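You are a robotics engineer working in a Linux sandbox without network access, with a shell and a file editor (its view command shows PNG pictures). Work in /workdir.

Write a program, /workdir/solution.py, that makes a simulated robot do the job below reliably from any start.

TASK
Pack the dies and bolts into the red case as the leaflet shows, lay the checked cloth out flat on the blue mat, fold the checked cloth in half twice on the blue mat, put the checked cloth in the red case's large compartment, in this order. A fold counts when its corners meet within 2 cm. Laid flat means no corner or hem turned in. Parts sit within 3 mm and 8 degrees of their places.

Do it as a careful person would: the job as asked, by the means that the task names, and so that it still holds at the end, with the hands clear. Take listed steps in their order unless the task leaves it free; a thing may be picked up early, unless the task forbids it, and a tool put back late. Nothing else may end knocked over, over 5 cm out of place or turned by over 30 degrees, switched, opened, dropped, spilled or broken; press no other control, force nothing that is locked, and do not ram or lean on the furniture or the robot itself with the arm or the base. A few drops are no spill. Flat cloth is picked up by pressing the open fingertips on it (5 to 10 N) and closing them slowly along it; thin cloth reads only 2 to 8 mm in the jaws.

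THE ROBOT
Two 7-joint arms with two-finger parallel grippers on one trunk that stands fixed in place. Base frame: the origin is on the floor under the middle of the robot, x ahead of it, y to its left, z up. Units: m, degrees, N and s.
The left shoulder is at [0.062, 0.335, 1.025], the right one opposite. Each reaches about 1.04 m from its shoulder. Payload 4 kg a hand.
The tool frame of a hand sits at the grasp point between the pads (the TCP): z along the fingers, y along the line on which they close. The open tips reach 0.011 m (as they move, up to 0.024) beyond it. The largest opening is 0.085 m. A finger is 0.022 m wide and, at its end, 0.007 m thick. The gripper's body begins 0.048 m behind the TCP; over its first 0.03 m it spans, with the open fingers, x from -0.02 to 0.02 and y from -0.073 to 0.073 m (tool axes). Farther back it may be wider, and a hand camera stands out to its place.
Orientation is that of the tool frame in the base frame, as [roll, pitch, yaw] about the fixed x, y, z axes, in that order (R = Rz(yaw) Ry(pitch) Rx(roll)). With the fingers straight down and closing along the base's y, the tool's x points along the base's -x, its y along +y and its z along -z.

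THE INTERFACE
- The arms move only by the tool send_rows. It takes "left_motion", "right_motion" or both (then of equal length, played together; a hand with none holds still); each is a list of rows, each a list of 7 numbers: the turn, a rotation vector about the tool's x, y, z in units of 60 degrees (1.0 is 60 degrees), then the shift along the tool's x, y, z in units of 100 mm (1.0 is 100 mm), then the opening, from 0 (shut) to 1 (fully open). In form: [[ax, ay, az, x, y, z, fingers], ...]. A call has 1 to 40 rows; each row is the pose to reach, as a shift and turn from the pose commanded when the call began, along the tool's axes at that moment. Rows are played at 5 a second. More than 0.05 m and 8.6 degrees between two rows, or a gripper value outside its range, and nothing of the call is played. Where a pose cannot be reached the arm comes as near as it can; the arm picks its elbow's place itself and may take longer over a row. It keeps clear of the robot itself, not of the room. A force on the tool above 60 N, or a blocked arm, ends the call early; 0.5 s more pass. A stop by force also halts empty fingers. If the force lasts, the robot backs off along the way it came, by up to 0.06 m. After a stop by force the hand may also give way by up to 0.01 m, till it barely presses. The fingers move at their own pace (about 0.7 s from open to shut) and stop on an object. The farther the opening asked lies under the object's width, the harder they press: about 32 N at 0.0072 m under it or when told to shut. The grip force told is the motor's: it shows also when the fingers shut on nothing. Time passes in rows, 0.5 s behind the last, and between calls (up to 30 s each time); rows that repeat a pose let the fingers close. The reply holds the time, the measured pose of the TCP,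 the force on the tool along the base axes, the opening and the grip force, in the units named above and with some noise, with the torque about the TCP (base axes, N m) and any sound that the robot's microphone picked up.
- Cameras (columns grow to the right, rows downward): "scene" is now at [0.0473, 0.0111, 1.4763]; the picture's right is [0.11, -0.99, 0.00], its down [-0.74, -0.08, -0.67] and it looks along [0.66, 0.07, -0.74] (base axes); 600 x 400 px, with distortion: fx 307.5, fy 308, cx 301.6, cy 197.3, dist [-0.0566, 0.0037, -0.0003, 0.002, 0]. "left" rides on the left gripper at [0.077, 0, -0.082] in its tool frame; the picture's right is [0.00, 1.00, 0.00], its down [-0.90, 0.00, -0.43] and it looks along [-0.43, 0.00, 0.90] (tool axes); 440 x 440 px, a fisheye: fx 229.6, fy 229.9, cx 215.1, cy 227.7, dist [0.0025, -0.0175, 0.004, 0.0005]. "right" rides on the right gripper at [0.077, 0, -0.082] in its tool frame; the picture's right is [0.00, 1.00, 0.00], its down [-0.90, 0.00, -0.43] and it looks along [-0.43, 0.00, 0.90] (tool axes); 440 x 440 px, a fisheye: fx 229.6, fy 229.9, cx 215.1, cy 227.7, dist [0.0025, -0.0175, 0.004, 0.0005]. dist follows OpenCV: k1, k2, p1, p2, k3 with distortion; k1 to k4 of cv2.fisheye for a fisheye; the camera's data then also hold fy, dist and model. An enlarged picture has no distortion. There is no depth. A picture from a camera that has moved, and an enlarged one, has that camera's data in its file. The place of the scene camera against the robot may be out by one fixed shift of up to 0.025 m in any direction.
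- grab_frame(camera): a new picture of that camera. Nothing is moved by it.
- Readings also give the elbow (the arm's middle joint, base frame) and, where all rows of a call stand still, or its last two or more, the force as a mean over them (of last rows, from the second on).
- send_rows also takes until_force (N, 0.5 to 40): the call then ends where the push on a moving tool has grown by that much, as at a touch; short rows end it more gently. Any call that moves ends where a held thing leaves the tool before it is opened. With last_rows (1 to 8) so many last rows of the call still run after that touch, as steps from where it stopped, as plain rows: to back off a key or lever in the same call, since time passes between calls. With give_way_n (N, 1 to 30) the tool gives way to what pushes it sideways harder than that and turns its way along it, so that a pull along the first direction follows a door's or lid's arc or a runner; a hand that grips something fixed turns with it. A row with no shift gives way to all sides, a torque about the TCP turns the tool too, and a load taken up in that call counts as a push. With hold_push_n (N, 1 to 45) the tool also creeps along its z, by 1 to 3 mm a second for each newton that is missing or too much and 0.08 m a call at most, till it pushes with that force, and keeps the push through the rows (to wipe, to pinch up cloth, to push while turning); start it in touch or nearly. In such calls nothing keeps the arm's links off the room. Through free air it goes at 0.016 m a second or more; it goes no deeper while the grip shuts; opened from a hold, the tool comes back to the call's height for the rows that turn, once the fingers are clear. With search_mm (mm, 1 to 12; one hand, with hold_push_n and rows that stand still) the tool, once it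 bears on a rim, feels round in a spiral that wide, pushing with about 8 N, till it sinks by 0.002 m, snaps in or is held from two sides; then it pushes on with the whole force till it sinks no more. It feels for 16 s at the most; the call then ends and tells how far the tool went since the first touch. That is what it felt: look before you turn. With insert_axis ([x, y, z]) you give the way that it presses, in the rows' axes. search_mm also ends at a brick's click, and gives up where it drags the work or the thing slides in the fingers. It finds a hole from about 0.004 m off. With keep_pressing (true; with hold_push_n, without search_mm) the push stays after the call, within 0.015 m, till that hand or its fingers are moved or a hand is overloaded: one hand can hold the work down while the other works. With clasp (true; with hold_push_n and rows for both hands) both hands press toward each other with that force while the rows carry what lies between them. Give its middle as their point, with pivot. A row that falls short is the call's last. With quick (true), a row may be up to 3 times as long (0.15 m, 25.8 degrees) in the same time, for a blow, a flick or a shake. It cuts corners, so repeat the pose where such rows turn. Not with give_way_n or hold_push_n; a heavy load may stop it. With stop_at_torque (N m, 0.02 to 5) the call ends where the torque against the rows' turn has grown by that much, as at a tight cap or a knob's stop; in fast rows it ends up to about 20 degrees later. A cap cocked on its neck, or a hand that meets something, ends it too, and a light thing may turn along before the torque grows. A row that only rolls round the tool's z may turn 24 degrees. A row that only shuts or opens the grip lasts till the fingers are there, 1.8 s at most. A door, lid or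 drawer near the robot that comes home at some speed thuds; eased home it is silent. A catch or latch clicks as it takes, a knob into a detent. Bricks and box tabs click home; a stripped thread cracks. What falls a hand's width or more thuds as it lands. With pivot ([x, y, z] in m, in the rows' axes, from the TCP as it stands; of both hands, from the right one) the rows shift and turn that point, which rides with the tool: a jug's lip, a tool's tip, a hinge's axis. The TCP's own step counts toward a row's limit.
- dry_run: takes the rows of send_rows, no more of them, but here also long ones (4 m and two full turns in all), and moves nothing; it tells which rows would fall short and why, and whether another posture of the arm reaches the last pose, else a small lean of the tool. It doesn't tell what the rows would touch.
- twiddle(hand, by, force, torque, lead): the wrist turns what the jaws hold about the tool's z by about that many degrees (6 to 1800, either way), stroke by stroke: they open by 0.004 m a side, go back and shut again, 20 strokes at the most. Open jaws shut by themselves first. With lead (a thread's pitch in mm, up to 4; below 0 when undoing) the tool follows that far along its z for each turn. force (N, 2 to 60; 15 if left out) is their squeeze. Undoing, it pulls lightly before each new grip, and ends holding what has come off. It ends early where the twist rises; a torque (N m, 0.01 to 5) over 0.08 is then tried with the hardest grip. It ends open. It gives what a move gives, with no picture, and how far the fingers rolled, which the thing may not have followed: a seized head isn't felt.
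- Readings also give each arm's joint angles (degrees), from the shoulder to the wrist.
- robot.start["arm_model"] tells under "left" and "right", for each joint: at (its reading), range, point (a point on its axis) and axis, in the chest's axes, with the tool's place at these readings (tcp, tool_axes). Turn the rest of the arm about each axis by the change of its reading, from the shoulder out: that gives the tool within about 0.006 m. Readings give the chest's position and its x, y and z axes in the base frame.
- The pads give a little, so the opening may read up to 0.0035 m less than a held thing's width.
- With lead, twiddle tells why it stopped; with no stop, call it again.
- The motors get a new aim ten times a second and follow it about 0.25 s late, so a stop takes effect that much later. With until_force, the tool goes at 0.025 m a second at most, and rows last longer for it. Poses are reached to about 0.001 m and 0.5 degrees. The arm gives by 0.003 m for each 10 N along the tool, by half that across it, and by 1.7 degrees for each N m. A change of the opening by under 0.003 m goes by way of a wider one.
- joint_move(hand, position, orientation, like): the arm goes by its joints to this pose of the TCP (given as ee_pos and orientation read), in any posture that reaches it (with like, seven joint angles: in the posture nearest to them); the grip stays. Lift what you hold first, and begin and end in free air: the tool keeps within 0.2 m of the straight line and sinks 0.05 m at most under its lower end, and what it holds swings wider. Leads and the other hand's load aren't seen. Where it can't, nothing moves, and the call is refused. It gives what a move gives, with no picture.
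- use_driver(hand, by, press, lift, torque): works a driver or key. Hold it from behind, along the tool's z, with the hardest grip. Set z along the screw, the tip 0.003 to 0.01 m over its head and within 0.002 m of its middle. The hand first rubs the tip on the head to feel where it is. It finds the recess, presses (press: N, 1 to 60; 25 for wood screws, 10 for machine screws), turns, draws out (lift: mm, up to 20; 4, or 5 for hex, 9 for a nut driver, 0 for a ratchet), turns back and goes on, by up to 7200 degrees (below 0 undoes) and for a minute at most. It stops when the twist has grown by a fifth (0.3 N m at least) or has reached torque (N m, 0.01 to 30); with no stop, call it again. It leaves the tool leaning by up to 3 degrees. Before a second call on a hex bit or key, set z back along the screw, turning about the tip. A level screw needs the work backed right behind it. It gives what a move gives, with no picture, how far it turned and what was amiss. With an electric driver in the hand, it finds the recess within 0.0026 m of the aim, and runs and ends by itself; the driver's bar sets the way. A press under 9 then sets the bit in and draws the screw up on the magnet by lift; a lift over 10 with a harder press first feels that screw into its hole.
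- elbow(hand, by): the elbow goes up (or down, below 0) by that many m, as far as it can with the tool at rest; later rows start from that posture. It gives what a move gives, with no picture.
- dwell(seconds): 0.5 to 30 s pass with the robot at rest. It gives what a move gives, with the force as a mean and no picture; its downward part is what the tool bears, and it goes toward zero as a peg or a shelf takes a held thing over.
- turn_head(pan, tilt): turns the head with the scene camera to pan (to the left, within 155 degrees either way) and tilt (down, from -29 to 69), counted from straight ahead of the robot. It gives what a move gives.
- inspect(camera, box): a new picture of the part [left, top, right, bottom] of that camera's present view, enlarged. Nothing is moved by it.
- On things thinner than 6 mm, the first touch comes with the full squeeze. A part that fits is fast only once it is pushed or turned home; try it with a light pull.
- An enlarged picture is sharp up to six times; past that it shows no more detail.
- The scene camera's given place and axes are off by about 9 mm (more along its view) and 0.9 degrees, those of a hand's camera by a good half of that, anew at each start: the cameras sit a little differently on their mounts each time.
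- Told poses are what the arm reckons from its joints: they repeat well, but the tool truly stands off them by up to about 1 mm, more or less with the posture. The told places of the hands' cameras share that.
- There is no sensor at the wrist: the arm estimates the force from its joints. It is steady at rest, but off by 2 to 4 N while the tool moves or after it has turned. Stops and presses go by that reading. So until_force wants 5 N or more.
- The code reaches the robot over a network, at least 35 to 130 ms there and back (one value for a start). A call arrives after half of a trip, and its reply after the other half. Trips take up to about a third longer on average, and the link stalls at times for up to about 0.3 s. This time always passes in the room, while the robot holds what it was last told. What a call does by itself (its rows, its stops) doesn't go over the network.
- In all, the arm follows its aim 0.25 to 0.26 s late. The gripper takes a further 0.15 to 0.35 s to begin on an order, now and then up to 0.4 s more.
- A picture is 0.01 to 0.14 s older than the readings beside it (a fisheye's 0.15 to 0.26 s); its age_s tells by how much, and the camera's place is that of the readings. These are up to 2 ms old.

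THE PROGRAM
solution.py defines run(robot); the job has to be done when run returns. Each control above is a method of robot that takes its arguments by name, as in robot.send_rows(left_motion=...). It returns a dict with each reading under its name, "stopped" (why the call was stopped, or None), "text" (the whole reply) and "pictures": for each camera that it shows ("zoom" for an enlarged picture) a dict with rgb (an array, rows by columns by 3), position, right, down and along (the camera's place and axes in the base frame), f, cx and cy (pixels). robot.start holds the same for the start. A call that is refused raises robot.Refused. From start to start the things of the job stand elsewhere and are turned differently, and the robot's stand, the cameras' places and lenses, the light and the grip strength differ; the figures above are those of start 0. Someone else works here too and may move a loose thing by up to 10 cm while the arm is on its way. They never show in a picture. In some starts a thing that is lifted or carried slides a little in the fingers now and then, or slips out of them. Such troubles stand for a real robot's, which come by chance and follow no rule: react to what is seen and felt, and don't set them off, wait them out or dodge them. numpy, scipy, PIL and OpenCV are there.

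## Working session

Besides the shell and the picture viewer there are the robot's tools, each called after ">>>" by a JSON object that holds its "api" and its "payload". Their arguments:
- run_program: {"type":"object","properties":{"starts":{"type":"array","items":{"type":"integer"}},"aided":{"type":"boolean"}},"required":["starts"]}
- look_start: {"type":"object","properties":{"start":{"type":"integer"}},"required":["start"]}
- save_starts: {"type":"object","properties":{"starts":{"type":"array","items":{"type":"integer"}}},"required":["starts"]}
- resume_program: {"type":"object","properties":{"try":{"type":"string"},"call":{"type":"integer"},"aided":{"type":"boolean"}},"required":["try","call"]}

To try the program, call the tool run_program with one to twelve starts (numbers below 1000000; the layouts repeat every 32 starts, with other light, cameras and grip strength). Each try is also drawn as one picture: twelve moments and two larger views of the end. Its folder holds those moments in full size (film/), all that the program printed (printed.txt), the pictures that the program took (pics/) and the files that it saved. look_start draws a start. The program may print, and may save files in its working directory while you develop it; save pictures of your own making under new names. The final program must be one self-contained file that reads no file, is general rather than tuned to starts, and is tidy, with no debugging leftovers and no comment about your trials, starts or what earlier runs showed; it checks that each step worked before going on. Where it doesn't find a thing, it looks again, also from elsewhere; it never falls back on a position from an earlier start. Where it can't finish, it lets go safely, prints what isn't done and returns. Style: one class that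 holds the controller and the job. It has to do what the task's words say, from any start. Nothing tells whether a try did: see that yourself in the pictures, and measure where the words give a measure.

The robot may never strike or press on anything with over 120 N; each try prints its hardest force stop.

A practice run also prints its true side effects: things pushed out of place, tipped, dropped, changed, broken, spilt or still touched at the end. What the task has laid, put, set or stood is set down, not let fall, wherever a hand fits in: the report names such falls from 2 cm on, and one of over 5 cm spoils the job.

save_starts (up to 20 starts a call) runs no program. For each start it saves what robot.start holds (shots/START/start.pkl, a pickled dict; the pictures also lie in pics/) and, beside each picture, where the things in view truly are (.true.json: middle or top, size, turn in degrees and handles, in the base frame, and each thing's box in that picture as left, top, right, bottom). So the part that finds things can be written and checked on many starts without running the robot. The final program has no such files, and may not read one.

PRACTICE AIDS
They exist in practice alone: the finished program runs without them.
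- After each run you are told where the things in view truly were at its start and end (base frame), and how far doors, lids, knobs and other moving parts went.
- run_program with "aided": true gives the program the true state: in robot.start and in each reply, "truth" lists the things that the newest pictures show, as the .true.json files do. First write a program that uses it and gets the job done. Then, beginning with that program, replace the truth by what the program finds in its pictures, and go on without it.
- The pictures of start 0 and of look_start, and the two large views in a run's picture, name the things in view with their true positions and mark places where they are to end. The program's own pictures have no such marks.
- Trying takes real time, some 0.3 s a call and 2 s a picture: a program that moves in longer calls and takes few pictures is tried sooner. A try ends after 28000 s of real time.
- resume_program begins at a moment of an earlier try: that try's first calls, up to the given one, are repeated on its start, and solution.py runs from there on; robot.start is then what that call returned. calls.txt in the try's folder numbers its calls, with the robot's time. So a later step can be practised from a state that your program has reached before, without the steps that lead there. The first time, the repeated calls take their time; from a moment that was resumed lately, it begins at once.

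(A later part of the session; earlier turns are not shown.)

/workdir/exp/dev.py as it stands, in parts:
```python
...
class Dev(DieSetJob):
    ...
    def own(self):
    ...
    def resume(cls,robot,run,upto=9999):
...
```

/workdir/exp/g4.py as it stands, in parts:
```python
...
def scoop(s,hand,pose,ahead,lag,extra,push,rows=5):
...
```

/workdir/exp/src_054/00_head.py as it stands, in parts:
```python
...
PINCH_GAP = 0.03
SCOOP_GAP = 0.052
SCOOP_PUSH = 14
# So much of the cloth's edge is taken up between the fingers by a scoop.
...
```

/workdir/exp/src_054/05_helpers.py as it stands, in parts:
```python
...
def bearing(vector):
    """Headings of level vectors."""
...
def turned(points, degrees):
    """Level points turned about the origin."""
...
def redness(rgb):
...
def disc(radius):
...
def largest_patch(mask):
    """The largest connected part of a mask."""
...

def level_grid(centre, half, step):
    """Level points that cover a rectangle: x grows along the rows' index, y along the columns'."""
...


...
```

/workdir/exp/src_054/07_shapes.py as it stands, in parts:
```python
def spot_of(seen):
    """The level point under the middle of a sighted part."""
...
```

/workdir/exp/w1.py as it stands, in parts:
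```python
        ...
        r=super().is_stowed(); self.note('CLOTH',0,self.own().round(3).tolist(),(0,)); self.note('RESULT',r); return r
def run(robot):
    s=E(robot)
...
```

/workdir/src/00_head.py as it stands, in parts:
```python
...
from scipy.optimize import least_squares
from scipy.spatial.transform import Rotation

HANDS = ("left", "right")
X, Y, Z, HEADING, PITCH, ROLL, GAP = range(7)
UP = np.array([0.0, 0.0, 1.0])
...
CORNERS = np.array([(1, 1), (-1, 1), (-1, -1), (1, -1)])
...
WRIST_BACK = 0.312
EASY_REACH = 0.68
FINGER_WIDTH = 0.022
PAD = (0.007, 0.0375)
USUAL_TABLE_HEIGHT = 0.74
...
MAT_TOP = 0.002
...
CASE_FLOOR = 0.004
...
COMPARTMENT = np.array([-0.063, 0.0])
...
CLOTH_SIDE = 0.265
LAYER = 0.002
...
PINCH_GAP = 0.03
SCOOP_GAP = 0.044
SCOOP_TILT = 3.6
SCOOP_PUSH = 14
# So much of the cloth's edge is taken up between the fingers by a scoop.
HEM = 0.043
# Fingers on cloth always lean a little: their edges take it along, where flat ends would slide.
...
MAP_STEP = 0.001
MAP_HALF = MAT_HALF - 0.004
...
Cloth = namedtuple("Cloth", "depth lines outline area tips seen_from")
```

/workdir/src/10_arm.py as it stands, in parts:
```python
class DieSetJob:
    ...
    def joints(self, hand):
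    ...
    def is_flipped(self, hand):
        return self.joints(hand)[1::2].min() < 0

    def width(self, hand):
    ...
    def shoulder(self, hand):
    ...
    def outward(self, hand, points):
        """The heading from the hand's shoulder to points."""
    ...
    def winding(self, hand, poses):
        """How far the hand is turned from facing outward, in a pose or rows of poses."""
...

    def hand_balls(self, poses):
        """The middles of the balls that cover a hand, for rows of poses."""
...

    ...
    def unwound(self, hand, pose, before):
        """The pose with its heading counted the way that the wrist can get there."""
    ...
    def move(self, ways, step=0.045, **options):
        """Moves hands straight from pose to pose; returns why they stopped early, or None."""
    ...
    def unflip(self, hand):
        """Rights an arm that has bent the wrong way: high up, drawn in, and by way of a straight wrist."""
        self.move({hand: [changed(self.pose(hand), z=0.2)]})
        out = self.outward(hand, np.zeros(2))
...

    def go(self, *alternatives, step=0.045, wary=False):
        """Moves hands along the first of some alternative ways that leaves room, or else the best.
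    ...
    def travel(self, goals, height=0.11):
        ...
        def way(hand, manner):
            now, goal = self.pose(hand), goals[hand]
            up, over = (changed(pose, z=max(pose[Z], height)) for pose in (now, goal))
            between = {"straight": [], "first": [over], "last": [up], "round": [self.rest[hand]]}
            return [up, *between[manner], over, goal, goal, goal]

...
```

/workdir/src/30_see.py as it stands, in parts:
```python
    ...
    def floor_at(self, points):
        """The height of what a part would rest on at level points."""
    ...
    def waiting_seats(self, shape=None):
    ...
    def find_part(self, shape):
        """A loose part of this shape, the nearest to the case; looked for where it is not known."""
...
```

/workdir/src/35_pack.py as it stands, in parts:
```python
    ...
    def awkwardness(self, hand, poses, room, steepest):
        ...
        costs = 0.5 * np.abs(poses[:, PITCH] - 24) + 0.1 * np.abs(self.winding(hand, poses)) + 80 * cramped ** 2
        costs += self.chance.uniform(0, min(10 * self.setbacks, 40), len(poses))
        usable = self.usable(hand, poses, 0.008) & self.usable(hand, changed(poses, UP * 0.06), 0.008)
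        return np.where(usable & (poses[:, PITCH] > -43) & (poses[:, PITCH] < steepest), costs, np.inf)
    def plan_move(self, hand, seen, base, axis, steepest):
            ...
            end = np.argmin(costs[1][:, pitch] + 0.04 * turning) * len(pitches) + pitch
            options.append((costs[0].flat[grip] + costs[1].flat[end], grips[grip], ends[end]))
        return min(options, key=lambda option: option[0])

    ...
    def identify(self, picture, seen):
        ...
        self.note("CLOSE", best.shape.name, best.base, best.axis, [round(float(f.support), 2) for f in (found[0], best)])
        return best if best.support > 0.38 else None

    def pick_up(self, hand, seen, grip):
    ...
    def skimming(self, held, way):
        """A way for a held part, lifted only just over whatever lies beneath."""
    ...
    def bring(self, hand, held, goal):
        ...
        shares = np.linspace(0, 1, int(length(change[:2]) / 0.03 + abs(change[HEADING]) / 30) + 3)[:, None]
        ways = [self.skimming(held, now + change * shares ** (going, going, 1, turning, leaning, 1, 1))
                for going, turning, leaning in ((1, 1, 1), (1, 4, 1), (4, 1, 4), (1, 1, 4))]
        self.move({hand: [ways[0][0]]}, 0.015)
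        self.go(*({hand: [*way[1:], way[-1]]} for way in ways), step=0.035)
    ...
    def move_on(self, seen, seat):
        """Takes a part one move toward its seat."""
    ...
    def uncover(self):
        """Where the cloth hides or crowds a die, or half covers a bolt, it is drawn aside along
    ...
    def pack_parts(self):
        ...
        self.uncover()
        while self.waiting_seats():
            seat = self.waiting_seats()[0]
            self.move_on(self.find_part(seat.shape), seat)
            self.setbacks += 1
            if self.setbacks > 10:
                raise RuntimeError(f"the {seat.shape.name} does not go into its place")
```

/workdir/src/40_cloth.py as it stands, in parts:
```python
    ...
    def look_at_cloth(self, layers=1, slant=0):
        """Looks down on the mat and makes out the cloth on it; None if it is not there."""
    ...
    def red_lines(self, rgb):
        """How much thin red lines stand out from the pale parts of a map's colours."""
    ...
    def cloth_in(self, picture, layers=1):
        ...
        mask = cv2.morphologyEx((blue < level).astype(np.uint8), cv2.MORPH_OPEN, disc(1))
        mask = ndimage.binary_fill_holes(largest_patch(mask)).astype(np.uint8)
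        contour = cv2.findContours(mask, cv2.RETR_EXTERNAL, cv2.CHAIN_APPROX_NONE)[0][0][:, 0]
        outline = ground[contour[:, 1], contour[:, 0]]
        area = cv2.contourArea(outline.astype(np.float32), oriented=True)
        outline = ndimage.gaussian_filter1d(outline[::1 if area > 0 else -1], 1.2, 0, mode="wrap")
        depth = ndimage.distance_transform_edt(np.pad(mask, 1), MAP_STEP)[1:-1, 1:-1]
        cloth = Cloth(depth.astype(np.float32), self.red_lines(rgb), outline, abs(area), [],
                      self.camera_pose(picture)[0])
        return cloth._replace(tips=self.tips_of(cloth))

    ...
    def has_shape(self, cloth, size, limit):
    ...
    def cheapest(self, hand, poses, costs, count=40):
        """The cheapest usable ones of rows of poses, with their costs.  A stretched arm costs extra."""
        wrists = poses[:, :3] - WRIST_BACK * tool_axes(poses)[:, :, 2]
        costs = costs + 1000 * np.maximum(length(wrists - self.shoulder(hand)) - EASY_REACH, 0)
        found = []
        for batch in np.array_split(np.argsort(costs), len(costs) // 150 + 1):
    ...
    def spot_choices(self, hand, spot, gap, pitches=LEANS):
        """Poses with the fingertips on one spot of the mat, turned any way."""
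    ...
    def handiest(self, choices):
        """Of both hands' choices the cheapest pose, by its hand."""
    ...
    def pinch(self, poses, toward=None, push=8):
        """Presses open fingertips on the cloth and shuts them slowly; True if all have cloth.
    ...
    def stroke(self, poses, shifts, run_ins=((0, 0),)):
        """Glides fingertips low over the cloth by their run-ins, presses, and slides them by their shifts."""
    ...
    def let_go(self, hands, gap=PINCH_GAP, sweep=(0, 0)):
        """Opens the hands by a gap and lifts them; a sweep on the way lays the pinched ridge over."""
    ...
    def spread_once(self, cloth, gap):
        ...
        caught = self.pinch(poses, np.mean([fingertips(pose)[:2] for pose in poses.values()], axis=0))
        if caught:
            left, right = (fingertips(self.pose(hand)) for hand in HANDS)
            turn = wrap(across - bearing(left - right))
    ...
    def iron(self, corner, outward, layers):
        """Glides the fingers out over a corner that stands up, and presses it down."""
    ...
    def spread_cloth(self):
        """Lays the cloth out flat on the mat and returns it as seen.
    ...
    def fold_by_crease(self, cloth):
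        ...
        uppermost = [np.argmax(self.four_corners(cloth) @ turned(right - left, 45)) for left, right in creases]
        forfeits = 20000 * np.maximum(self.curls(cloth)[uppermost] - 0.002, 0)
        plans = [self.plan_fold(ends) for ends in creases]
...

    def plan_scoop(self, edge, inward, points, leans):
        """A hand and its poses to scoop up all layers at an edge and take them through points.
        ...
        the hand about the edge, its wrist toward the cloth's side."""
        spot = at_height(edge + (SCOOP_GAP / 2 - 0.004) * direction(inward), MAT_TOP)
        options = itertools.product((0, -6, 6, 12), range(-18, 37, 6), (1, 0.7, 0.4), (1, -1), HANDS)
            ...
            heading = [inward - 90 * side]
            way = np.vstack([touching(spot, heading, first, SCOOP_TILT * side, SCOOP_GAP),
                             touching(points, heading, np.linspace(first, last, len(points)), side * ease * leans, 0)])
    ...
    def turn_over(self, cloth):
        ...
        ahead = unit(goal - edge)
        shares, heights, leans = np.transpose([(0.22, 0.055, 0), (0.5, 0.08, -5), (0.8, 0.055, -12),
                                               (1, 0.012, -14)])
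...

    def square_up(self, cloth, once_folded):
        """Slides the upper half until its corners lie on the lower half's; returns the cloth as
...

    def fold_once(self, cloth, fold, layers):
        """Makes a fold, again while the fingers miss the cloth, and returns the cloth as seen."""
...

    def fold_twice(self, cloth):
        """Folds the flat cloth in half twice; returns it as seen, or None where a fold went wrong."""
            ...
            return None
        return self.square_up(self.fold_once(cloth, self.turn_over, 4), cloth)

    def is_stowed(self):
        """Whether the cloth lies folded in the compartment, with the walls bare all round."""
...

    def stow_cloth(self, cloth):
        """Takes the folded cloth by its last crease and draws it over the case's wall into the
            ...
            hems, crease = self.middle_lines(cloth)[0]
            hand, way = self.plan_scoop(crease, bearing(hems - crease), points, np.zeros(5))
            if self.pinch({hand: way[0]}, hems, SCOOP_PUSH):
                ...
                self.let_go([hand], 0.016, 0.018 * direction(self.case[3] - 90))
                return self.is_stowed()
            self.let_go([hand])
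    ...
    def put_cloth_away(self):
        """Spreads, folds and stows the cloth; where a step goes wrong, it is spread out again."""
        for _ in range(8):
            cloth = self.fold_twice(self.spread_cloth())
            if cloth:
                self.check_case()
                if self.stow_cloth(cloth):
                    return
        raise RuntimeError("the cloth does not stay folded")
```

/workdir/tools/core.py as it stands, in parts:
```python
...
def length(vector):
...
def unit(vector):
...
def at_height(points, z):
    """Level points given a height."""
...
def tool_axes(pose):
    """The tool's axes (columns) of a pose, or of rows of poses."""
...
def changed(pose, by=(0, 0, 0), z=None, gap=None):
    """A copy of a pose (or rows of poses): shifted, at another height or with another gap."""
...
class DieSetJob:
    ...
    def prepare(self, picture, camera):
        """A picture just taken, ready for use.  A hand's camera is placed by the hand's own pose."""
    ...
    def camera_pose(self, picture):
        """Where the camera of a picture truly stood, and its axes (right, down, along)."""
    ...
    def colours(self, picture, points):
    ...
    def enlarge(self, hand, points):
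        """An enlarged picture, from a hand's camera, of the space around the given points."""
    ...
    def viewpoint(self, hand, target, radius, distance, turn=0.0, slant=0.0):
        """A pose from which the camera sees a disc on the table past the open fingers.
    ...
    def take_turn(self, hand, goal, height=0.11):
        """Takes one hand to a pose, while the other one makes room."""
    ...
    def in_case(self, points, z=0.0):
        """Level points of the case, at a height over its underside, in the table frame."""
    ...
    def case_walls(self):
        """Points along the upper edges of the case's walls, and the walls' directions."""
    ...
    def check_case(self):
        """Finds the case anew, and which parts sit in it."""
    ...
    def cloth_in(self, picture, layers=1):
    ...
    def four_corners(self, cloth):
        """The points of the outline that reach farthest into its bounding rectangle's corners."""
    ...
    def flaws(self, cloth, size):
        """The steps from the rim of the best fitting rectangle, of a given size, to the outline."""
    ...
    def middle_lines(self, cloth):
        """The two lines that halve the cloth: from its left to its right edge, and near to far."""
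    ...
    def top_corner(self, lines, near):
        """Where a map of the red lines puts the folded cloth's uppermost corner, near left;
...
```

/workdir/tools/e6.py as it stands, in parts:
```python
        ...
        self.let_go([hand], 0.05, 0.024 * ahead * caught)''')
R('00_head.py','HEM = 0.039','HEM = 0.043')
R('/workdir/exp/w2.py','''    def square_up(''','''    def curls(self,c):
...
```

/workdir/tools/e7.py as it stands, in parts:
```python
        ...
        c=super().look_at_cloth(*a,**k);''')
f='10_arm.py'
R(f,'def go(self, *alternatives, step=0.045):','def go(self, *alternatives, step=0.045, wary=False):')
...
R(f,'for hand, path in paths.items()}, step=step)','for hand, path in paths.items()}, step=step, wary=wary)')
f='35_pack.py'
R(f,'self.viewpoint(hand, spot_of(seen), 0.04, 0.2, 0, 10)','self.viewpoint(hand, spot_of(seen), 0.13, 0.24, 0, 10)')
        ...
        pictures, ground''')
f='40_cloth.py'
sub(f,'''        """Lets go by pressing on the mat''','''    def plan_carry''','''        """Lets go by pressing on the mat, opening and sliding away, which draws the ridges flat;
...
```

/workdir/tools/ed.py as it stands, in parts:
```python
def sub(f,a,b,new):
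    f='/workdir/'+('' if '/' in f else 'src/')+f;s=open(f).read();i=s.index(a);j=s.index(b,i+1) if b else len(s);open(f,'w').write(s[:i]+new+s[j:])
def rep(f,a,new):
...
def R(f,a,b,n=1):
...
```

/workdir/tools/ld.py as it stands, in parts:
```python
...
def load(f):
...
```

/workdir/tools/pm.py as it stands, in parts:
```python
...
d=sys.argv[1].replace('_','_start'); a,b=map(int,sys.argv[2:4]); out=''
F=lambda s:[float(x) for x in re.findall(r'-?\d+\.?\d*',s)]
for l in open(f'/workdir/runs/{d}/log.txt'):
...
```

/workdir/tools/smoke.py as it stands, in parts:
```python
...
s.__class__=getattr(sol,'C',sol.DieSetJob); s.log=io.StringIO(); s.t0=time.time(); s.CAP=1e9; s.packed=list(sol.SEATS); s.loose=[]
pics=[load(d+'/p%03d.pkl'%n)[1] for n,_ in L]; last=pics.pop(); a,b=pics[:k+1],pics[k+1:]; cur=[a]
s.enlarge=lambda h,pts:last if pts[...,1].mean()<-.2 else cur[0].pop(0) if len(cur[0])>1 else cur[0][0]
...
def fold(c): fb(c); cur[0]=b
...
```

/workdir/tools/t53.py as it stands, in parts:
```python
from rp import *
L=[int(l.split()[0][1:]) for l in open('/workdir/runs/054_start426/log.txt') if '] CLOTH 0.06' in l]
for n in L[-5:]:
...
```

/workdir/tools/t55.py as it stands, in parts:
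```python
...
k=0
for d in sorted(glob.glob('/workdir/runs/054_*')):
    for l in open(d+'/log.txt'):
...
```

View /workdir/view/a.png

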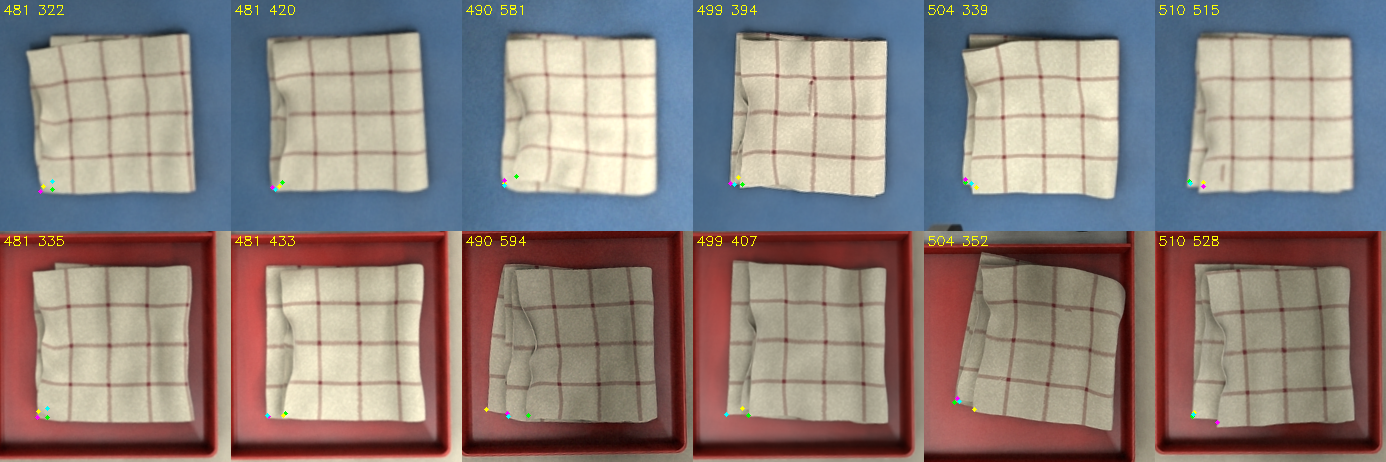

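```bash
cd /workdir/runs; for d in 05[5-9]_* 06[0-3]_*; do echo $d; grep -h "\] X" $d/log.txt | cut -d' ' -f1,5- | tr '\n' ';' | cut -c1-520; echo; done
```

```text
055_start277
[1 start 0,0,3 1,-4,12 1,-266,8 1,-263,3 [];[3 hover 0,0,3 1,-4,12 1,-266,8 1,-263,3 [];[4 press 0,0,3 0,-4,12 1,-266,8 1,-263,3 [];[5 press 0,0,3 0,-4,12 1,-266,8 1,-263,3 [];[6 shut 0,-4,3 -3,-17,14 21,-247,19 16,-251,3 [2.4];[7 shut 0,-4,3 -3,-17,14 21,-247,19 16,-251,3 [2.4];[9 lift 0,-4,3 -3,-17,14 20,-240,20 14,-242,3 [2.4];[11 w1 0,-4,3 -3,-17,14 12,-202,69 13,-209,52 [2.4];[13 w2 0,-4,3 -3,-17,14 11,-148,95 12,-155,76 [2.4];[15 w3 0,-4,3 -3,-17,14 9,-90,72 11,-100,53 [2.4];[17 w4 0,-4,3 -3,-15,15 11,-55,31 

056_start277
[0 start 0,0,3 1,-4,12 1,-266,8 1,-263,3 [];[0 0.052 -1 0 14 2.5 0.4 0.58 5 0.041999999999999996;[4 lift 0,0,4 1,-4,12 11,-241,22 9,-234,10 [4.4];[6 over 0,0,4 1,-3,12 5,-55,30 7,-54,20 [4.0];[8 let 0,0,3 0,-2,7 2,2,10 6,-23,26 [18.0];[13 iron 0,0,3 0,-2,7 2,2,10 2,-12,23 [5.9];

057_start277
[0 start 0,0,3 1,-4,12 1,-266,8 1,-263,3 [];[0 0.032 -1.5 0 14 2.5 0.4 0.58 5 0.022;[4 lift -1,-1,3 0,-5,12 14,-251,31 20,-249,24 [2.4];[6 over -1,-1,3 1,-3,12 11,-27,42 18,-29,35 [2.4];[8 let -1,-1,3 -1,-2,5 2,14,10 4,-4,23 [16.5];[13 iron -1,-1,3 -1,-2,5 2,14,9 4,2,22 [5.3];

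058_start277
[0 start 0,0,3 1,-4,12 1,-266,8 1,-263,3 [];[0 0.024 -2 0 14 2.5 0.4 0.75 5 0.014;[4 lift -1,-1,3 -2,-8,13 6,-245,14 1,-261,3 [4.8];[7 over -1,-1,3 -2,-8,13 -2,-243,12 1,-263,3 [0.0];[9 let -1,-1,3 -2,-8,13 -2,-243,12 1,-263,3 [14.1];[14 iron -1,-1,3 -2,-8,13 -2,-243,12 1,-263,3 [5.9];

059_start277
[0 start 0,0,3 1,-4,12 1,-266,8 1,-263,3 [];[0 0.044 -1 0 14 2.5 0.4 0.45 5 0.033999999999999996;[4 lift 0,0,4 0,-5,12 14,-258,6 16,-260,3 [2.9];[6 over 0,0,3 1,-3,12 3,-50,25 12,-63,9 [2.9];[8 let 0,0,3 0,-2,7 1,9,11 3,-10,25 [16.7];[13 iron 0,0,3 -1,-2,4 -3,11,8 -7,1,23 [5.5];[17 dab 0,0,3 -1,-2,4 -3,11,8 -7,1,23 [7.7];[23 slift -1,5,3 -2,4,4 -4,17,8 -4,6,21 [3.5];[25 in 0,-394,5 0,-395,7 -1,-381,12 -2,-398,22 [3.5];[27 slet 0,-393,5 0,-394,7 0,-381,12 -2,-399,21 [19.6];

060_start277
[0 start 0,0,3 1,-4,12 1,-266,8 1,-263,3 [];[11 f2 -1,-2,3 -2,-6,6 5,24,15 -7,11,24 [];[11 sq0 -1,-2,3 -2,-6,6 5,24,15 -7,11,24 [];[18 stow1 3,-397,5 -1,-415,10 5,-379,17 8,-403,36 [];

061_start277
[0 start 0,0,3 1,-4,12 1,-266,8 1,-263,3 [];[11 f2 0,-1,3 -2,-4,9 17,10,3 -23,-7,24 [];

062_start277
[0 start 0,0,3 1,-4,12 1,-266,8 1,-263,3 [];[5 over -1,-1,4 0,-7,12 17,-15,41 11,-55,21 [2.9];[7 open -1,-1,4 0,-7,12 9,-3,27 10,-53,23 [16.7];[9 let -1,-1,3 -1,-6,8 6,8,9 8,-25,34 [16.7];[14 iron -1,-1,3 -2,-6,6 0,11,7 -8,1,21 [5.9];

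063_start277
[0 start 0,0,3 1,-4,12 1,-266,8 1,-263,3 [];[5 over -1,-1,3 0,-5,12 33,-28,59 19,-58,26 [2.4];[7 open -1,-1,3 0,-5,11 15,14,8 8,-13,28 [];[9 let -1,-1,3 0,-5,11 15,14,8 8,-13,28 [];[14 iron -1,-1,3 -2,-4,6 5,20,6 -2,0,27 [6.8];
```

```bash
cd /workdir/tools; cat > t63.py <<'EOF'
from ld import *
import re,ast
rows=[]
for d in sorted(glob.glob('/workdir/runs/065_*')+glob.glob('/workdir/runs/054_*')):
    once=None; last=None
    for l in [*open(d+'/log.txt')]:
        if '] CLOTH' not in l: continue
        n=int(l.split()[0][1:]); a=l.split('CLOTH')[1].split()[0]; a=0 if a=='None' else float(a)
        o=1000*np.array(ast.literal_eval(l[l.index('[['):l.index(']]')+2])); g=np.linalg.norm(o[:,None]-o,axis=-1).max()
        if .032<a<.037: once=n; continue
        if not(once and .015<a<.0205): once=None; continue
        s,p=load(d+'/p%03d.pkl'%once); c1=s.cloth_in(p,2); s,p=load(d+'/p%03d.pkl'%n); N=[]; s.note=lambda *a:N.append(a); c=s.cloth_in(p,4)
        corner,middle=s.four_corners(c1)[1],s.middle_lines(c1)[0].mean(0)
        ov=2*(s.middle_lines(c)[0][1]-middle)[Y]-.005; top=s.top_corner(c.lines,corner+(0,ov))
        hull=cv2.convexHull(c.outline.astype(np.float32)*1000); dent=max(cv2.pointPolygonTest(hull,(float(x*1000),float(y*1000)),True) for x,y in c.outline)
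        rows.append((g,d[-3:],n,np.linalg.norm((o[:,None]-o)[...,:2],axis=-1).max(),length(s.flaws(c,(.5,.5))).max()*1e3,dent,99 if top is None else length(top-corner)*1e3,length(s.four_corners(c)[1]-corner)*1e3,99 if top is None else length(s.four_corners(c)[1]-top)*1e3,N[-1][2][0]))
print('3d run n 2d flaw dent top out top-out minstretch')
for r in sorted(rows): print('%d %s:%d %d f%d d%.1f t%d o%d to%d s%.1f'%r,end=' | ')
EOF
timeout 550 python3 t63.py
```

```text
3d run n 2d flaw dent top out top-out minstretch
11 504:334 8 f4 d3.3 t6 o6 to2 s1.2 | 12 504:329 10 f8 d4.7 t11 o10 to3 s1.2 | 12 446:501 10 f10 d3.6 t4 o8 to6 s1.0 | 12 499:394 11 f4 d2.1 t6 o2 to7 s1.2 | 13 481:420 8 f3 d2.3 t7 o2 to6 s1.1 | 13 481:322 13 f8 d5.1 t4 o3 to6 s1.1 | 14 504:339 11 f6 d5.0 t7 o8 to2 s1.1 | 14 446:496 13 f10 d4.7 t7 o5 to9 s0.9 | 15 498:546 14 f11 d8.5 t9 o7 to10 s0.4 | 15 385:382 15 f6 d2.8 t7 o9 to2 s1.0 | 16 481:553 13 f10 d5.2 t7 o5 to2 s0.5 | 16 385:377 16 f6 d3.2 t6 o8 to2 s1.0 | 16 438:292 16 f7 d4.1 t6 o5 to10 s1.1 | 17 385:243 15 f7 d4.6 t6 o5 to10 s1.0 | 17 510:510 15 f6 d2.8 t7 o4 to2 s1.0 | 17 481:317 17 f8 d5.6 t19 o13 to8 s1.1 | 18 504:560 18 f6 d5.8 t1 o12 to13 s0.8 | 18 446:390 16 f7 d4.1 t16 o10 to8 s1.0 | 18 510:515 12 f4 d2.6 t3 o7 to10 s1.0 | 19 494:327 18 f6 d5.7 t5 o6 to11 s1.1 | 19 481:548 16 f12 d4.4 t13 o11 to2 s0.5 | 19 504:555 19 f8 d4.5 t14 o7 to19 s1.1 | 19 490:581 12 f5 d2.4 t7 o1 to5 s0.6 | 19 446:385 17 f6 d5.1 t18 o19 to3 s1.0 | 20 438:287 20 f6 d3.0 t12 o6 to13 s0.9 | 20 494:322 20 f5 d6.6 t10 o8 to4 s1.1 | 22 391:247 22 f7 d7.1 t6 o6 to3 s1.1 | 22 494:435 22 f10 d10.2 t26 o21 to7 s0.8 | 22 494:440 21 f8 d10.1 t15 o14 to8 s1.0 | 23 398:293 22 f10 d7.1 t99 o9 to99 s0.3 | 25 388:468 15 f6 d3.8 t3 o7 to8 s0.7 | 25 436:445 24 f9 d8.3 t0 o11 to10 s1.1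 | 27 440:417 26 f13 d10.9 t8 o16 to22 s0.3 | 27 494:445 27 f6 d8.2 t8 o13 to9 s0.9 | 28 490:360 27 f8 d6.1 t99 o14 to99 s0.4 | 28 389:248 28 f8 d5.2 t3 o3 to3 s1.3 | 30 446:590 29 f9 d11.6 t3 o14 to16 s0.4 | 30 496:346 30 f7 d9.3 t3 o2 to2 s1.0 | 31 496:341 31 f7 d9.8 t2 o2 to4 s1.0 | 32 391:444 31 f10 d7.9 t12 o9 to3 s0.9 | 32 438:374 29 f6 d4.8 t13 o15 to2 s1.2 | 33 391:439 32 f8 d6.1 t10 o11 to3 s1.0 | 33 438:369 29 f5 d6.0 t26 o26 to1 s1.1 | 34 438:510 34 f7 d4.3 t12 o12 to2 s1.2 | 35 438:515 34 f7 d4.9 t4 o11 to7 s1.2 | 40 504:445 40 f7 d12.6 t3 o2 to3 s0.8 | 41 504:440 39 f10 d12.8 t13 o10 to4 s1.0 | 97 496:459 97 f22 d15.1 t99 o3 to99 s0.2 | 120 483:588 120 f13 d5.1 t99 o8 to99 s0.3 | 174 436:386 174 f35 d17.6 t99 o10 to99 s0.3 | 
```

```bash
cd /workdir; rm -rf exp/src_065; cp -r src exp/src_065; cd tools; python3 - <<'EOF'
from ed import *
R('10_arm.py','''        return self.joints(hand)[1::2].min() < 0
''','''        """Whether a joint has bent the wrong way, or the elbow has locked straight."""
        return (self.joints(hand)[1::2] < (0, 8, 0)).any()
''')
R('10_arm.py','''    def hand_balls(self, poses):''','''    def wrists(self, hand, poses):
        """The steps from the shoulder to the wrist, for a pose or rows of poses."""
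        return poses[..., :3] - WRIST_BACK * tool_axes(poses)[..., 2] - self.shoulder(hand)

    def within_reach(self, hand, poses):
        """A pose or rows of poses, drawn toward the shoulder where the arm is too short."""
        wrists = self.wrists(hand, poses)
        excess = np.maximum(length(wrists) - FULL_REACH, 0)[..., None]
        return changed(poses, -excess * unit(at_height(wrists, 0)))

    def hand_balls(self, poses):''')
R('00_head.py','''EASY_REACH = 0.68
''','''EASY_REACH = 0.68
FULL_REACH = 0.715
''')
R('40_cloth.py','''        wrists = poses[:, :3] - WRIST_BACK * tool_axes(poses)[:, :, 2]
        costs = costs + 1000 * np.maximum(length(wrists - self.shoulder(hand)) - EASY_REACH, 0)
''','''        costs = costs + 1000 * np.maximum(length(self.wrists(hand, poses)) - EASY_REACH, 0)
''')
R('10_arm.py','''self.move({hand: [changed(self.pose(hand), z=0.2)]})''','''self.move({hand: [self.within_reach(hand, changed(self.pose(hand), z=0.2))]})''')
R('10_arm.py','''            up, over = (changed(pose, z=max(pose[Z], height)) for pose in (now, goal))
''','''            up, over = (self.within_reach(hand, changed(pose, z=max(pose[Z], height)))
                        for pose in (now, goal))
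''')
R('35_pack.py','''        ways = [self.skimming(held, now + change * shares ** (going, going, 1, turning, leaning, 1, 1))
                for going, turning, leaning in ((1, 1, 1), (1, 4, 1), (4, 1, 4), (1, 1, 4))]
''','''        ways = [now + change * shares ** (going, going, 1, turning, leaning, 1, 1)
                for going, turning, leaning in ((1, 1, 1), (1, 4, 1), (4, 1, 4), (1, 1, 4))]
        ways = [self.skimming(held, self.within_reach(hand, way)) for way in ways]
''')
R('35_pack.py','''        costs += self.chance.uniform(0, min(10 * self.setbacks, 40), len(poses))
''','''        costs += 1000 * (np.maximum(length(poses[:, :2] - self.shoulder(hand)[:2]) - FULL_REACH - 0.04, 0)
                         + np.maximum(SHORT_REACH - length(self.wrists(hand, poses)), 0))
        costs += self.chance.uniform(0, min(10 * self.setbacks, 40), len(poses))
''')
EOF
cd ..; python3 tools/build.py >/dev/null; cd tools; python3 - <<'EOF'
from ld import *
import re
for r in (483,485,481,504,499):
    d=f'/workdir/runs/065_start{r}'; s,p=load(sorted(glob.glob(d+'/p*.pkl'))[15]); out=[]
    for l in open(d+'/log.txt'):
        if '] MOVE' in l:
            v=[float(x) for x in re.findall(r'-?\d+\.?\d*',l.split('MOVE')[1])]; h='left' if 'left' in l else 'right'; g,e=np.array(v[1:8]),np.array(v[8:15])
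            out.append(h[0]+'%.2f/%.2f>%.2f/%.2f'%(length(g[:2]-s.shoulder(h)[:2]),length(s.wrists(h,g)),length(e[:2]-s.shoulder(h)[:2]),length(s.wrists(h,e))))
    print(r,s.shoulder('left').round(2),s.shoulder('right').round(2),*[o.replace('0.','.') for o in out[:14]])
EOF
```

```text
483 [-0.89  0.22  0.28] [-0.42 -0.25  0.28] r.56/.48>.53/.45 r.70/.65>.53/.60 r.43/.37>.54/.46 r.40/.35>.54/.41 r.37/.37>.54/.41 r.62/.51>.47/.39 r.51/.43>.47/.40 r.60/.49>.48/.40 r.48/.43>.48/.41 r.60/.49>.51/.43 r.65/.53>.50/.43 l.77/.59>.82/.69 r.43/.34>.50/.38 l.76/.57>.81/.64
485 [-0.89  0.27  0.28] [-0.42 -0.21  0.28] r.55/.47>.53/.45 r.59/.54>.53/.45 r.44/.38>.54/.46 r.63/.52>.55/.45 r.48/.43>.48/.42 r.43/.36>.48/.40 r.73/.61>.50/.42 r.56/.45>.52/.44 r.64/.52>.52/.44 r.45/.63>.39/.47 l.89/.71>.84/.71 r.65/.54>.37/.34 r.65/.69>.39/.46 r.49/.37>.51/.49
481 [-0.42  0.19  0.28] [-0.89 -0.29  0.28] l.40/.39>.69/.62 l.32/.32>.72/.60 l.51/.57>.76/.61 l.47/.39>.64/.52 l.33/.40>.68/.55 l.33/.33>.72/.60 l.40/.33>.72/.59 l.29/.29>.68/.56
504 [-0.63  0.18  0.28] [-0.63 -0.49  0.28] l.54/.46>.60/.50 r.69/.56>.79/.69 l.71/.59>.60/.50 r.69/.57>.77/.65 r.81/.68>.76/.63 l.69/.57>.60/.50 r.69/.57>.73/.63 r.79/.70>.73/.65 l.67/.54>.60/.50 r.70/.60>.72/.62 l.54/.46>.60/.50 r.69/.59>.70/.62 l.61/.52>.60/.51 r.69/.57>.74/.61
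499 [-0.64  0.27  0.28] [-0.63 -0.39  0.28] r.77/.62>.76/.70 l.61/.49>.63/.48 r.64/.52>.75/.63 l.50/.41>.63/.50 r.64/.52>.75/.62 r.81/.69>.70/.58 l.68/.56>.63/.53 r.64/.52>.70/.57 l.53/.45>.63/.53 r.64/.55>.69/.60 l.68/.55>.63/.51 r.64/.52>.72/.60 r.82/.67>.73/.57
```

```bash
cd /workdir/tools; python3 - <<'EOF'
from ed import *
R('35_pack.py','''        costs += 1000 * (np.maximum(length(poses[:, :2] - self.shoulder(hand)[:2]) - FULL_REACH - 0.04, 0)
                         + np.maximum(SHORT_REACH - length(self.wrists(hand, poses)), 0))
''','')
R('00_head.py','''EASY_REACH = 0.68
FULL_REACH = 0.715
''','''# How far from the shoulder the wrist gets: at least and at most, and with ease.
REACH = (0.28, 0.715)
EASY_REACH = 0.68
''')
R('10_arm.py','''        """A pose or rows of poses, drawn toward the shoulder where the arm is too short."""
        wrists = self.wrists(hand, poses)
        excess = np.maximum(length(wrists) - FULL_REACH, 0)[..., None]
        return changed(poses, -excess * unit(at_height(wrists, 0)))
''','''        """A pose or rows of poses, shifted level where the arm cannot stretch or bend that far."""
        wrists = self.wrists(hand, poses)
        lack = np.clip(length(wrists), *REACH) - length(wrists)
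        return changed(poses, lack[..., None] * unit(at_height(wrists, 0)))
''')
R('35_pack.py','''            options.append((costs[0].flat[grip] + costs[1].flat[end], grips[grip], ends[end]))
''','''            way = np.linspace(grips[grip], self.unwound(hand, ends[end], grips[grip]), 7)
            overreach = max(length(self.wrists(hand, way)).max() - REACH[1], 0)
            options.append((costs[0].flat[grip] + costs[1].flat[end] + 3000 * overreach, grips[grip], ends[end]))
''')
R('35_pack.py','''            way = np.linspace(grips[grip], self.unwound(hand, ends[end], grips[grip]), 7)
''','''            way = np.array([grips[grip], ends[end]])
            way[:, HEADING] = self.outward(hand, way) + self.winding(hand, way)
''')
R('35_pack.py','length(self.wrists(hand, way)).max()','length(self.wrists(hand, np.linspace(*way, 7))).max()')
R('35_pack.py','''        return best if best.support > 0.38 else None
''','''        among_edges = self.floor_at(spot_of(best)) > MAT_TOP + 0.001
        return best if best.support > (0.43 if among_edges else 0.38) else None
''')
R('35_pack.py','''        while self.waiting_seats():
            seat = self.waiting_seats()[0]
            self.move_on(self.find_part(seat.shape), seat)
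            self.setbacks += 1
''','''        unseen = len(self.loose) < len(self.waiting_seats())
        while self.waiting_seats():
            seat = self.waiting_seats()[0]
            self.move_on(self.find_part(seat.shape), seat)
            self.setbacks += 1
            if unseen and self.setbacks > 1 and not self.loose:
                unseen = False
                self.uncover()
''')
EOF
grep -n "def floor_at" -A12 ../src/30_see.py ../src/20_vision.py | cut -d- -f3- ; grep -n "def spot_of" -A4 ../src/07_shapes.py; grep -h -m3 "SURVEY" ../runs/065_start511/log.txt | cut -c1-400 | head -12
```

```text
../src/30_see.py:70:    def floor_at(self, points):
        """The height of what a part would rest on at level points."""
        inside = turned(points - self.case[:2], -self.case[3])
        floor = np.where(inside[..., X] > DIVIDER, SEATS[0].height, CASE_FLOOR)
        return self.case[Z] + np.where((np.abs(inside) < CASE_HALF).all(-1), floor,
                                       MAT_TOP * (np.abs(points) < MAT_HALF).all(-1))

    def steel_at(self, pictures, points):
        """Which points look like steel in every picture that shows them, and in two at the least."""
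        shown = np.array([self.in_sight(picture, points) for picture in pictures])
        steel = np.array([is_steel(self.colours(picture, points)) for picture in pictures])
        inside = np.abs(points[..., Y] - np.clip(points[..., Y], *np.add(self.table_ends, (0.01, -0.01))))
        return (steel | ~shown).all(0) & (shown.sum(0) >= 2) & (inside == 0)
3:def spot_of(seen):
4-    """The level point under the middle of a sighted part."""
5-    return (seen.base + seen.axis * seen.shape.height / 2)[:2]
6-
7-
[34 68s 159r] SURVEY medium socket die [-0.115  0.295  0.002]  0.72; large socket die [-0.198  0.38   0.001]  0.66; small socket die [-0.104  0.348  0.001]  0.73; large spigot die [-0.128  0.066  0.001]  0.60; small spigot die [0.047 0.053 0.002]  0.58; medium spigot die [-0.052  0.188  0.001]  0.53; bolt [-0.112  0.394  0.003]  0.57;
[65 146s 313r] SURVEY large socket die [-0.198  0.38   0.001]  0.66; large spigot die [-0.128  0.066  0.001]  0.60; small spigot die [0.047 0.053 0.002]  0.58; medium spigot die [-0.052  0.188  0.001]  0.53; bolt [-0.112  0.394  0.003]  0.57; medium socket die [-0.149  0.335 -0.   ]  0.73; bolt [ 0.052  0.213 -0.001]  0.35;
[191 397s 747r] SURVEY bolt [-0.012 -0.209  0.004] [ 1.  -0.3  0.1] 0.37;
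```

```bash
cd /workdir/tools; python3 - <<'EOF'
from ed import *
R('00_head.py','SCOOP_GAP = 0.044','SCOOP_GAP = 0.052')
R('00_head.py','HEM = 0.043','HEM = 0.052')
R('00_head.py','from scipy.spatial.transform','from scipy.spatial import ConvexHull\nfrom scipy.spatial.transform')
R('05_helpers.py','''def level_grid(''','''def outline_of(mask):
    """The level points round the one patch in a map, anticlockwise."""
    contour = cv2.findContours(mask.astype(np.uint8), cv2.RETR_EXTERNAL, cv2.CHAIN_APPROX_NONE)[0][0]
    points = contour[:, 0, ::-1] * MAP_STEP - MAP_HALF
    return ndimage.gaussian_filter1d(points, 1.2, 0, mode="wrap")


def area_of(outline):
    return cv2.contourArea(outline.astype(np.float32))


def dent_in(outline):
    """How far an outline falls in behind its convex hull, as beside a corner that pokes out."""
    sides = ConvexHull(outline).equations
    return -(outline @ sides[:, :2].T + sides[:, 2]).max(1).min()


def level_grid(''')
sub('40_cloth.py','''        mask = ndimage.binary_fill_holes(largest_patch(mask)).astype(np.uint8)''','''        return cloth._replace(tips''','''        mask = ndimage.binary_fill_holes(largest_patch(mask))
        depth = ndimage.distance_transform_edt(np.pad(mask, 1), MAP_STEP)[1:-1, 1:-1]
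        outline = outline_of(mask)
        cloth = Cloth(depth.astype(np.float32), self.red_lines(rgb), outline, area_of(outline), [],
                      self.camera_pose(picture)[0])
''')
R('40_cloth.py','''    def plan_scoop(self, edge, inward, points, leans):''','''    def plan_scoop(self, edge, inward, gap, points, leans):''')
R('40_cloth.py','(SCOOP_GAP / 2 - 0.004)','(gap / 2 - 0.004)')
R('40_cloth.py','SCOOP_TILT * side, SCOOP_GAP)','SCOOP_TILT * side, gap)')
sub('40_cloth.py','''        shares, heights, leans = np.transpose([(0.22''','''        if caught:
            self.iron(''','''        shares, heights, leans = np.transpose([(0.22, 0.055, 0), (0.5, 0.075, -5), (0.8, 0.052, -12),
                                               (1, 0.012, -14), (1.33, 0.04, -14)])
        points = edge + HEM * ahead + np.outer(shares, goal + (0.003, 0) - edge - 2 * HEM * ahead)
        hand, way = self.plan_scoop(edge, bearing(ahead), HEM, at_height(points, heights), leans)
        if caught := self.pinch({hand: way[0]}, goal, SCOOP_PUSH):
            self.go({hand: way[1:-1]}, step=0.025)
        self.let_go([hand], HEM + 0.006, 0.028 * ahead * caught)
''')
R('00_head.py','SCOOP_GAP = 0.052\n','STOW_GAP = 0.044\n')
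R('00_head.py',"# So much of the cloth's edge is taken up between the fingers by a scoop.","# So much of the cloth's end is taken up between the fingers for the second fold.")
R('40_cloth.py','bearing(hems - crease), points','bearing(hems - crease), STOW_GAP, points')
sub('40_cloth.py','''    def square_up(''','''    def fold_once(''','''    def slide_top(self, corner, shift):
        """Slides the upper half of the folded cloth, given the corner where its layers end."""
        spot = corner + (0.06, -0.062) + 0.025 * unit(shift)
        poses = self.handiest({hand: self.spot_choices(hand, spot, 0.002) for hand in HANDS})
        self.stroke({hand: changed(pose, UP * 3 * LAYER) for hand, pose in poses.items()}, [shift])

    def square_up(self, cloth, once_folded, slack):
        """Slides the upper half until its corners lie on the lower half's; returns the cloth as
        seen, or None where they do not come to meet.

        The pattern repeats, so the crease's place has to tell roughly where the upper half ends."""
        corner, middle = self.four_corners(once_folded)[1], self.middle_lines(once_folded)[0].mean(0)
        for tries_left in (3, 2, 1, 0):
            if not self.has_shape(cloth, (0.5, 0.5), 0.03):
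                break
            overshoot = 2 * (self.middle_lines(cloth)[0][1] - middle)[Y] - 0.005
            top = self.top_corner(cloth.lines, corner + (0, overshoot))
            if top is None:
                break
            off = corner - (0.004, 0.001) - top
            self.note("OFF", ((top - corner) * 1000).round(), ((self.four_corners(cloth)[1] - corner) * 1000).round(), [round(1e4 * dent_in(cloth.outline))])
            if length(off * (0.7, 1)) < 0.0055 or not tries_left:
                apart = max(length(top - corner), length(self.four_corners(cloth)[1] - corner),
                            2 * dent_in(cloth.outline))
                return cloth if apart < 0.012 + slack and self.has_shape(cloth, (0.5, 0.5), 0.016) else None
            self.slide_top(corner, off)
            cloth = self.look_at_cloth(4)
        return None

''')
R('40_cloth.py','def fold_twice(self, cloth):','def fold_twice(self, cloth, slack):')
R('40_cloth.py','self.turn_over, 4), cloth)','self.turn_over, 4), cloth, slack)')
R('40_cloth.py','[uppermost] - 0.002, 0)','[uppermost] - 0.007, 0)')
sub('40_cloth.py','''    def is_stowed(''','''    def stow_cloth(''','''    def look_into_compartment(self):
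        """The outline of the cloth in the compartment and a map of its red lines, both from the
        compartment's middle, and the length of the walls that it hides."""
        middle, hand = self.in_case(COMPARTMENT)[:2], self.packer
        self.take_turn(hand, self.viewpoint(hand, middle, 0.13, 0.3, -self.outward(hand, middle)))
        picture = self.enlarge(hand, at_height(level_grid(middle, 0.13, 0.01), 0.01))
        ground = level_grid((0, 0), MAP_HALF, MAP_STEP)
        rgb = self.colours(picture, self.in_case(COMPARTMENT + ground, CASE_FLOOR + 3 * LAYER))
        pale = (redness(rgb) < 0.15) & (np.abs(ground) < 0.087).all(-1)
        covered = ndimage.binary_fill_holes(largest_patch(ndimage.binary_opening(pale, disc(2))))
        walls = self.case_walls()[0][:, None] + at_height(level_grid((0, 0), 0.003, 0.001).reshape(-1, 2), 0)
        hidden = (redness(self.colours(picture, walls)) < 0.15).all(1).sum() * 0.002
        outline = outline_of(covered) if covered.any() else np.zeros((1, 2))
        return outline, self.red_lines(rgb) * ndimage.binary_erosion(covered, disc(3)), hidden

    def tidy_in_case(self, slack):
        """Slides back the upper half, which creeps as the cloth is drawn over the wall; True if
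        the cloth then lies folded in the compartment, with the walls bare all round."""
        for tries_left in (3, 2, 1, 0):
            outline, lines, hidden = self.look_into_compartment()
            self.note("STOWED", area_of(outline) / CLOTH_SIDE ** 2, hidden)
            if hidden > 0.01 or not 0.2 < area_of(outline) / CLOTH_SIDE ** 2 < 0.3:
                break
            corner = outline[np.argmax(outline @ CORNERS[1])]
            shortfall = 2 * area_of(outline) / (CLOTH_SIDE / 2) - CLOTH_SIDE + 0.008
            top = self.top_corner(lines, corner - (0, shortfall))
            if top is None:
                break
            off = corner - (0.003, 0.003) - top
            self.note("OFF", ((top - corner) * 1000).round(), [round(1e3 * shortfall)], [round(1e4 * dent_in(outline))])
            if length(off * (0.7, 1)) < 0.0065 or not tries_left:
                return max(length(top - corner), 1.7 * dent_in(outline)) < 0.013 + slack
            self.slide_top(self.in_case(COMPARTMENT + corner)[:2], turned(off, self.case[3]))
        return False

''')
R('40_cloth.py','def stow_cloth(self, cloth):','def stow_cloth(self, cloth, slack):')
R('40_cloth.py','return self.is_stowed()','return self.tidy_in_case(slack)')
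sub('40_cloth.py','''        """Spreads, folds and stows the cloth; where''','''                    return
        raise RuntimeError("the cloth does not stay''','''        """Spreads, folds and stows the cloth; where a step goes wrong, it is spread out again.

        At first the corners must meet with a wide reserve, which is given up round by round."""
        for slack in np.linspace(0, 0.007, 10):
            cloth = self.fold_twice(self.spread_cloth(), slack)
            if cloth:
                self.check_case()
                if self.stow_cloth(cloth, slack):
''')
import re
f='/workdir/exp/w1.py'; t=open(f).read()
a=t.index('    def is_stowed'); b=t.index('def run(')
open(f,'w').write(t[:a]+'''    def look_into_compartment(self):
        r=super().look_into_compartment(); self.note('CLOTH',0,self.own().round(3).tolist(),(0,)); return r
    def tidy_in_case(self,*a):
        r=super().tidy_in_case(*a); self.note('RESULT',r); return r
'''+t[b:])
EOF
cd ..; python3 tools/build.py; cd tools; cat > t64.py <<'EOF'
from ld import *
import ast
s,p=load('/workdir/runs/065_start499/p394.pkl'); c=s.cloth_in(p,4); print(cv2.contourArea(c.outline.astype(np.float32),oriented=True),c.area,s.four_corners(c)[1],[t.corner for t in c.tips])
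for d in sorted(glob.glob('/workdir/runs/065_*')):
    for l in open(d+'/log.txt'):
        if '] CLOTH 0 ' not in l: continue
        n=int(l.split()[0][1:]); s,p=load(d+'/p%03d.pkl'%n); N=[]; s.note=lambda *a:N.append(a); s.take_turn=lambda *a:0; s.enlarge=lambda *a:p; s.slide_top=lambda *a:0
        o=1000*np.array(ast.literal_eval(l[l.index('[['):l.index(']]')+2])); r=s.tidy_in_case(0)
        print(d[-3:],n,'%d'%np.linalg.norm(o[:,None]-o,axis=-1).max(),r,np.round(N[0][1:],3),*N[-1])
EOF
timeout 550 python3 t64.py; grep "^\[394 .*CLOTH" ../runs/065_start499/log.txt | cut -c1-80
```

```text
0.017086154328092826 0.017086154328092826 [-0.1269  0.1296] [True, True, True, True]
481 335 13 False [0.248 0.   ] OFF [-3.  2.] [6] [84]
481 433 17 False [0.249 0.   ] OFF [ -1. -15.] [7] [55]
483 601 140 False [0.266 0.   ] TOP [ 12. -15.] [0.29 0.43 0.48 0.6 ]
490 373 33 False [0.26 0.  ] TOP [-3. -8.] [0.31 0.45 0.65 0.7 ]
490 594 39 False [0.256 0.092] STOWED 0.2556808930764177 0.092
494 340 25 False [0.244 0.   ] OFF [ -5. -17.] [1] [32]
494 458 27 True [0.238 0.   ] OFF [  0. -11.] [-5] [60]
496 359 25 False [0.258 0.   ] OFF [  4. -15.] [16] [42]
496 472 88 False [0.26 0.  ] TOP [-1. 16.] [0.4  0.42 0.46 0.48]
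499 407 19 False [0.248 0.   ] OFF [ -2. -18.] [6] [33]
504 352 20 False [0.242 0.   ] OFF [ -9. -12.] [-1] [33]
504 463 40 False [0.252 0.   ] OFF [-10. -23.] [11] [26]
504 573 18 False [0.24 0.  ] OFF [ -8. -15.] [-3] [53]
510 528 24 False [0.255 0.   ] OFF [ -9. -17.] [13] [53]
[394 846s 1807r] CLOTH 0.0171 [[-0.131, 0.122, 0.01], [-0.125, 0.126, 0.014], [-
```

```bash
cd /workdir/tools; python3 - <<'EOF'
from ed import *
R('40_cloth.py','''            shortfall = 2 * area_of(outline) / (CLOTH_SIDE / 2) - CLOTH_SIDE + 0.008
            top = self.top_corner(lines, corner - (0, shortfall))
''','''            top = self.top_corner(lines, corner - (0, 0.017))
''')
R('40_cloth.py','[round(1e3 * shortfall)], ','')
R('40_cloth.py','1.7 * dent_in','1.4 * dent_in')
R('40_cloth.py','at_height(level_grid((0, 0), 0.003, 0.001).reshape(-1, 2), 0)','at_height(level_grid((0, 0), 0.005, 0.001).reshape(-1, 2), 0)')
EOF
cd ..; cat > exp/x.py <<'EOF'
FROM=('052_start277',84)
class H(E):
    REAL=9999; CAP=9999
def run(robot):
    import glob
    s=H.resume(robot,*FROM); s.packer='right'; s.mirages=[]
    d=pickle.load(open([f for f in sorted(glob.glob(f'/workdir/runs/{FROM[0]}/p*.pkl')) if int(f[-7:-4])<=FROM[1]][-1],'rb'))
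    try:
        once=s.cloth_in(s.prepare(d['pic'],d['pic']['camera']),2)
        c=s.square_up(s.fold_once(once,s.turn_over,4),once,.02)
        s.stow_cloth(c,0)
    except Exception: print('EXC',traceback.format_exc()[-500:])
    for l in open('log.txt'):
        if re.search(r'\] (CLOTH|OFF|RESULT|PINCH|STOWED)',l): print(l.strip().replace(', ',',').replace('0.','.')[:130])
EOF
python3 tools/build.py exp/dev.py exp/w1.py exp/x.py
```

```text
(no output)
```

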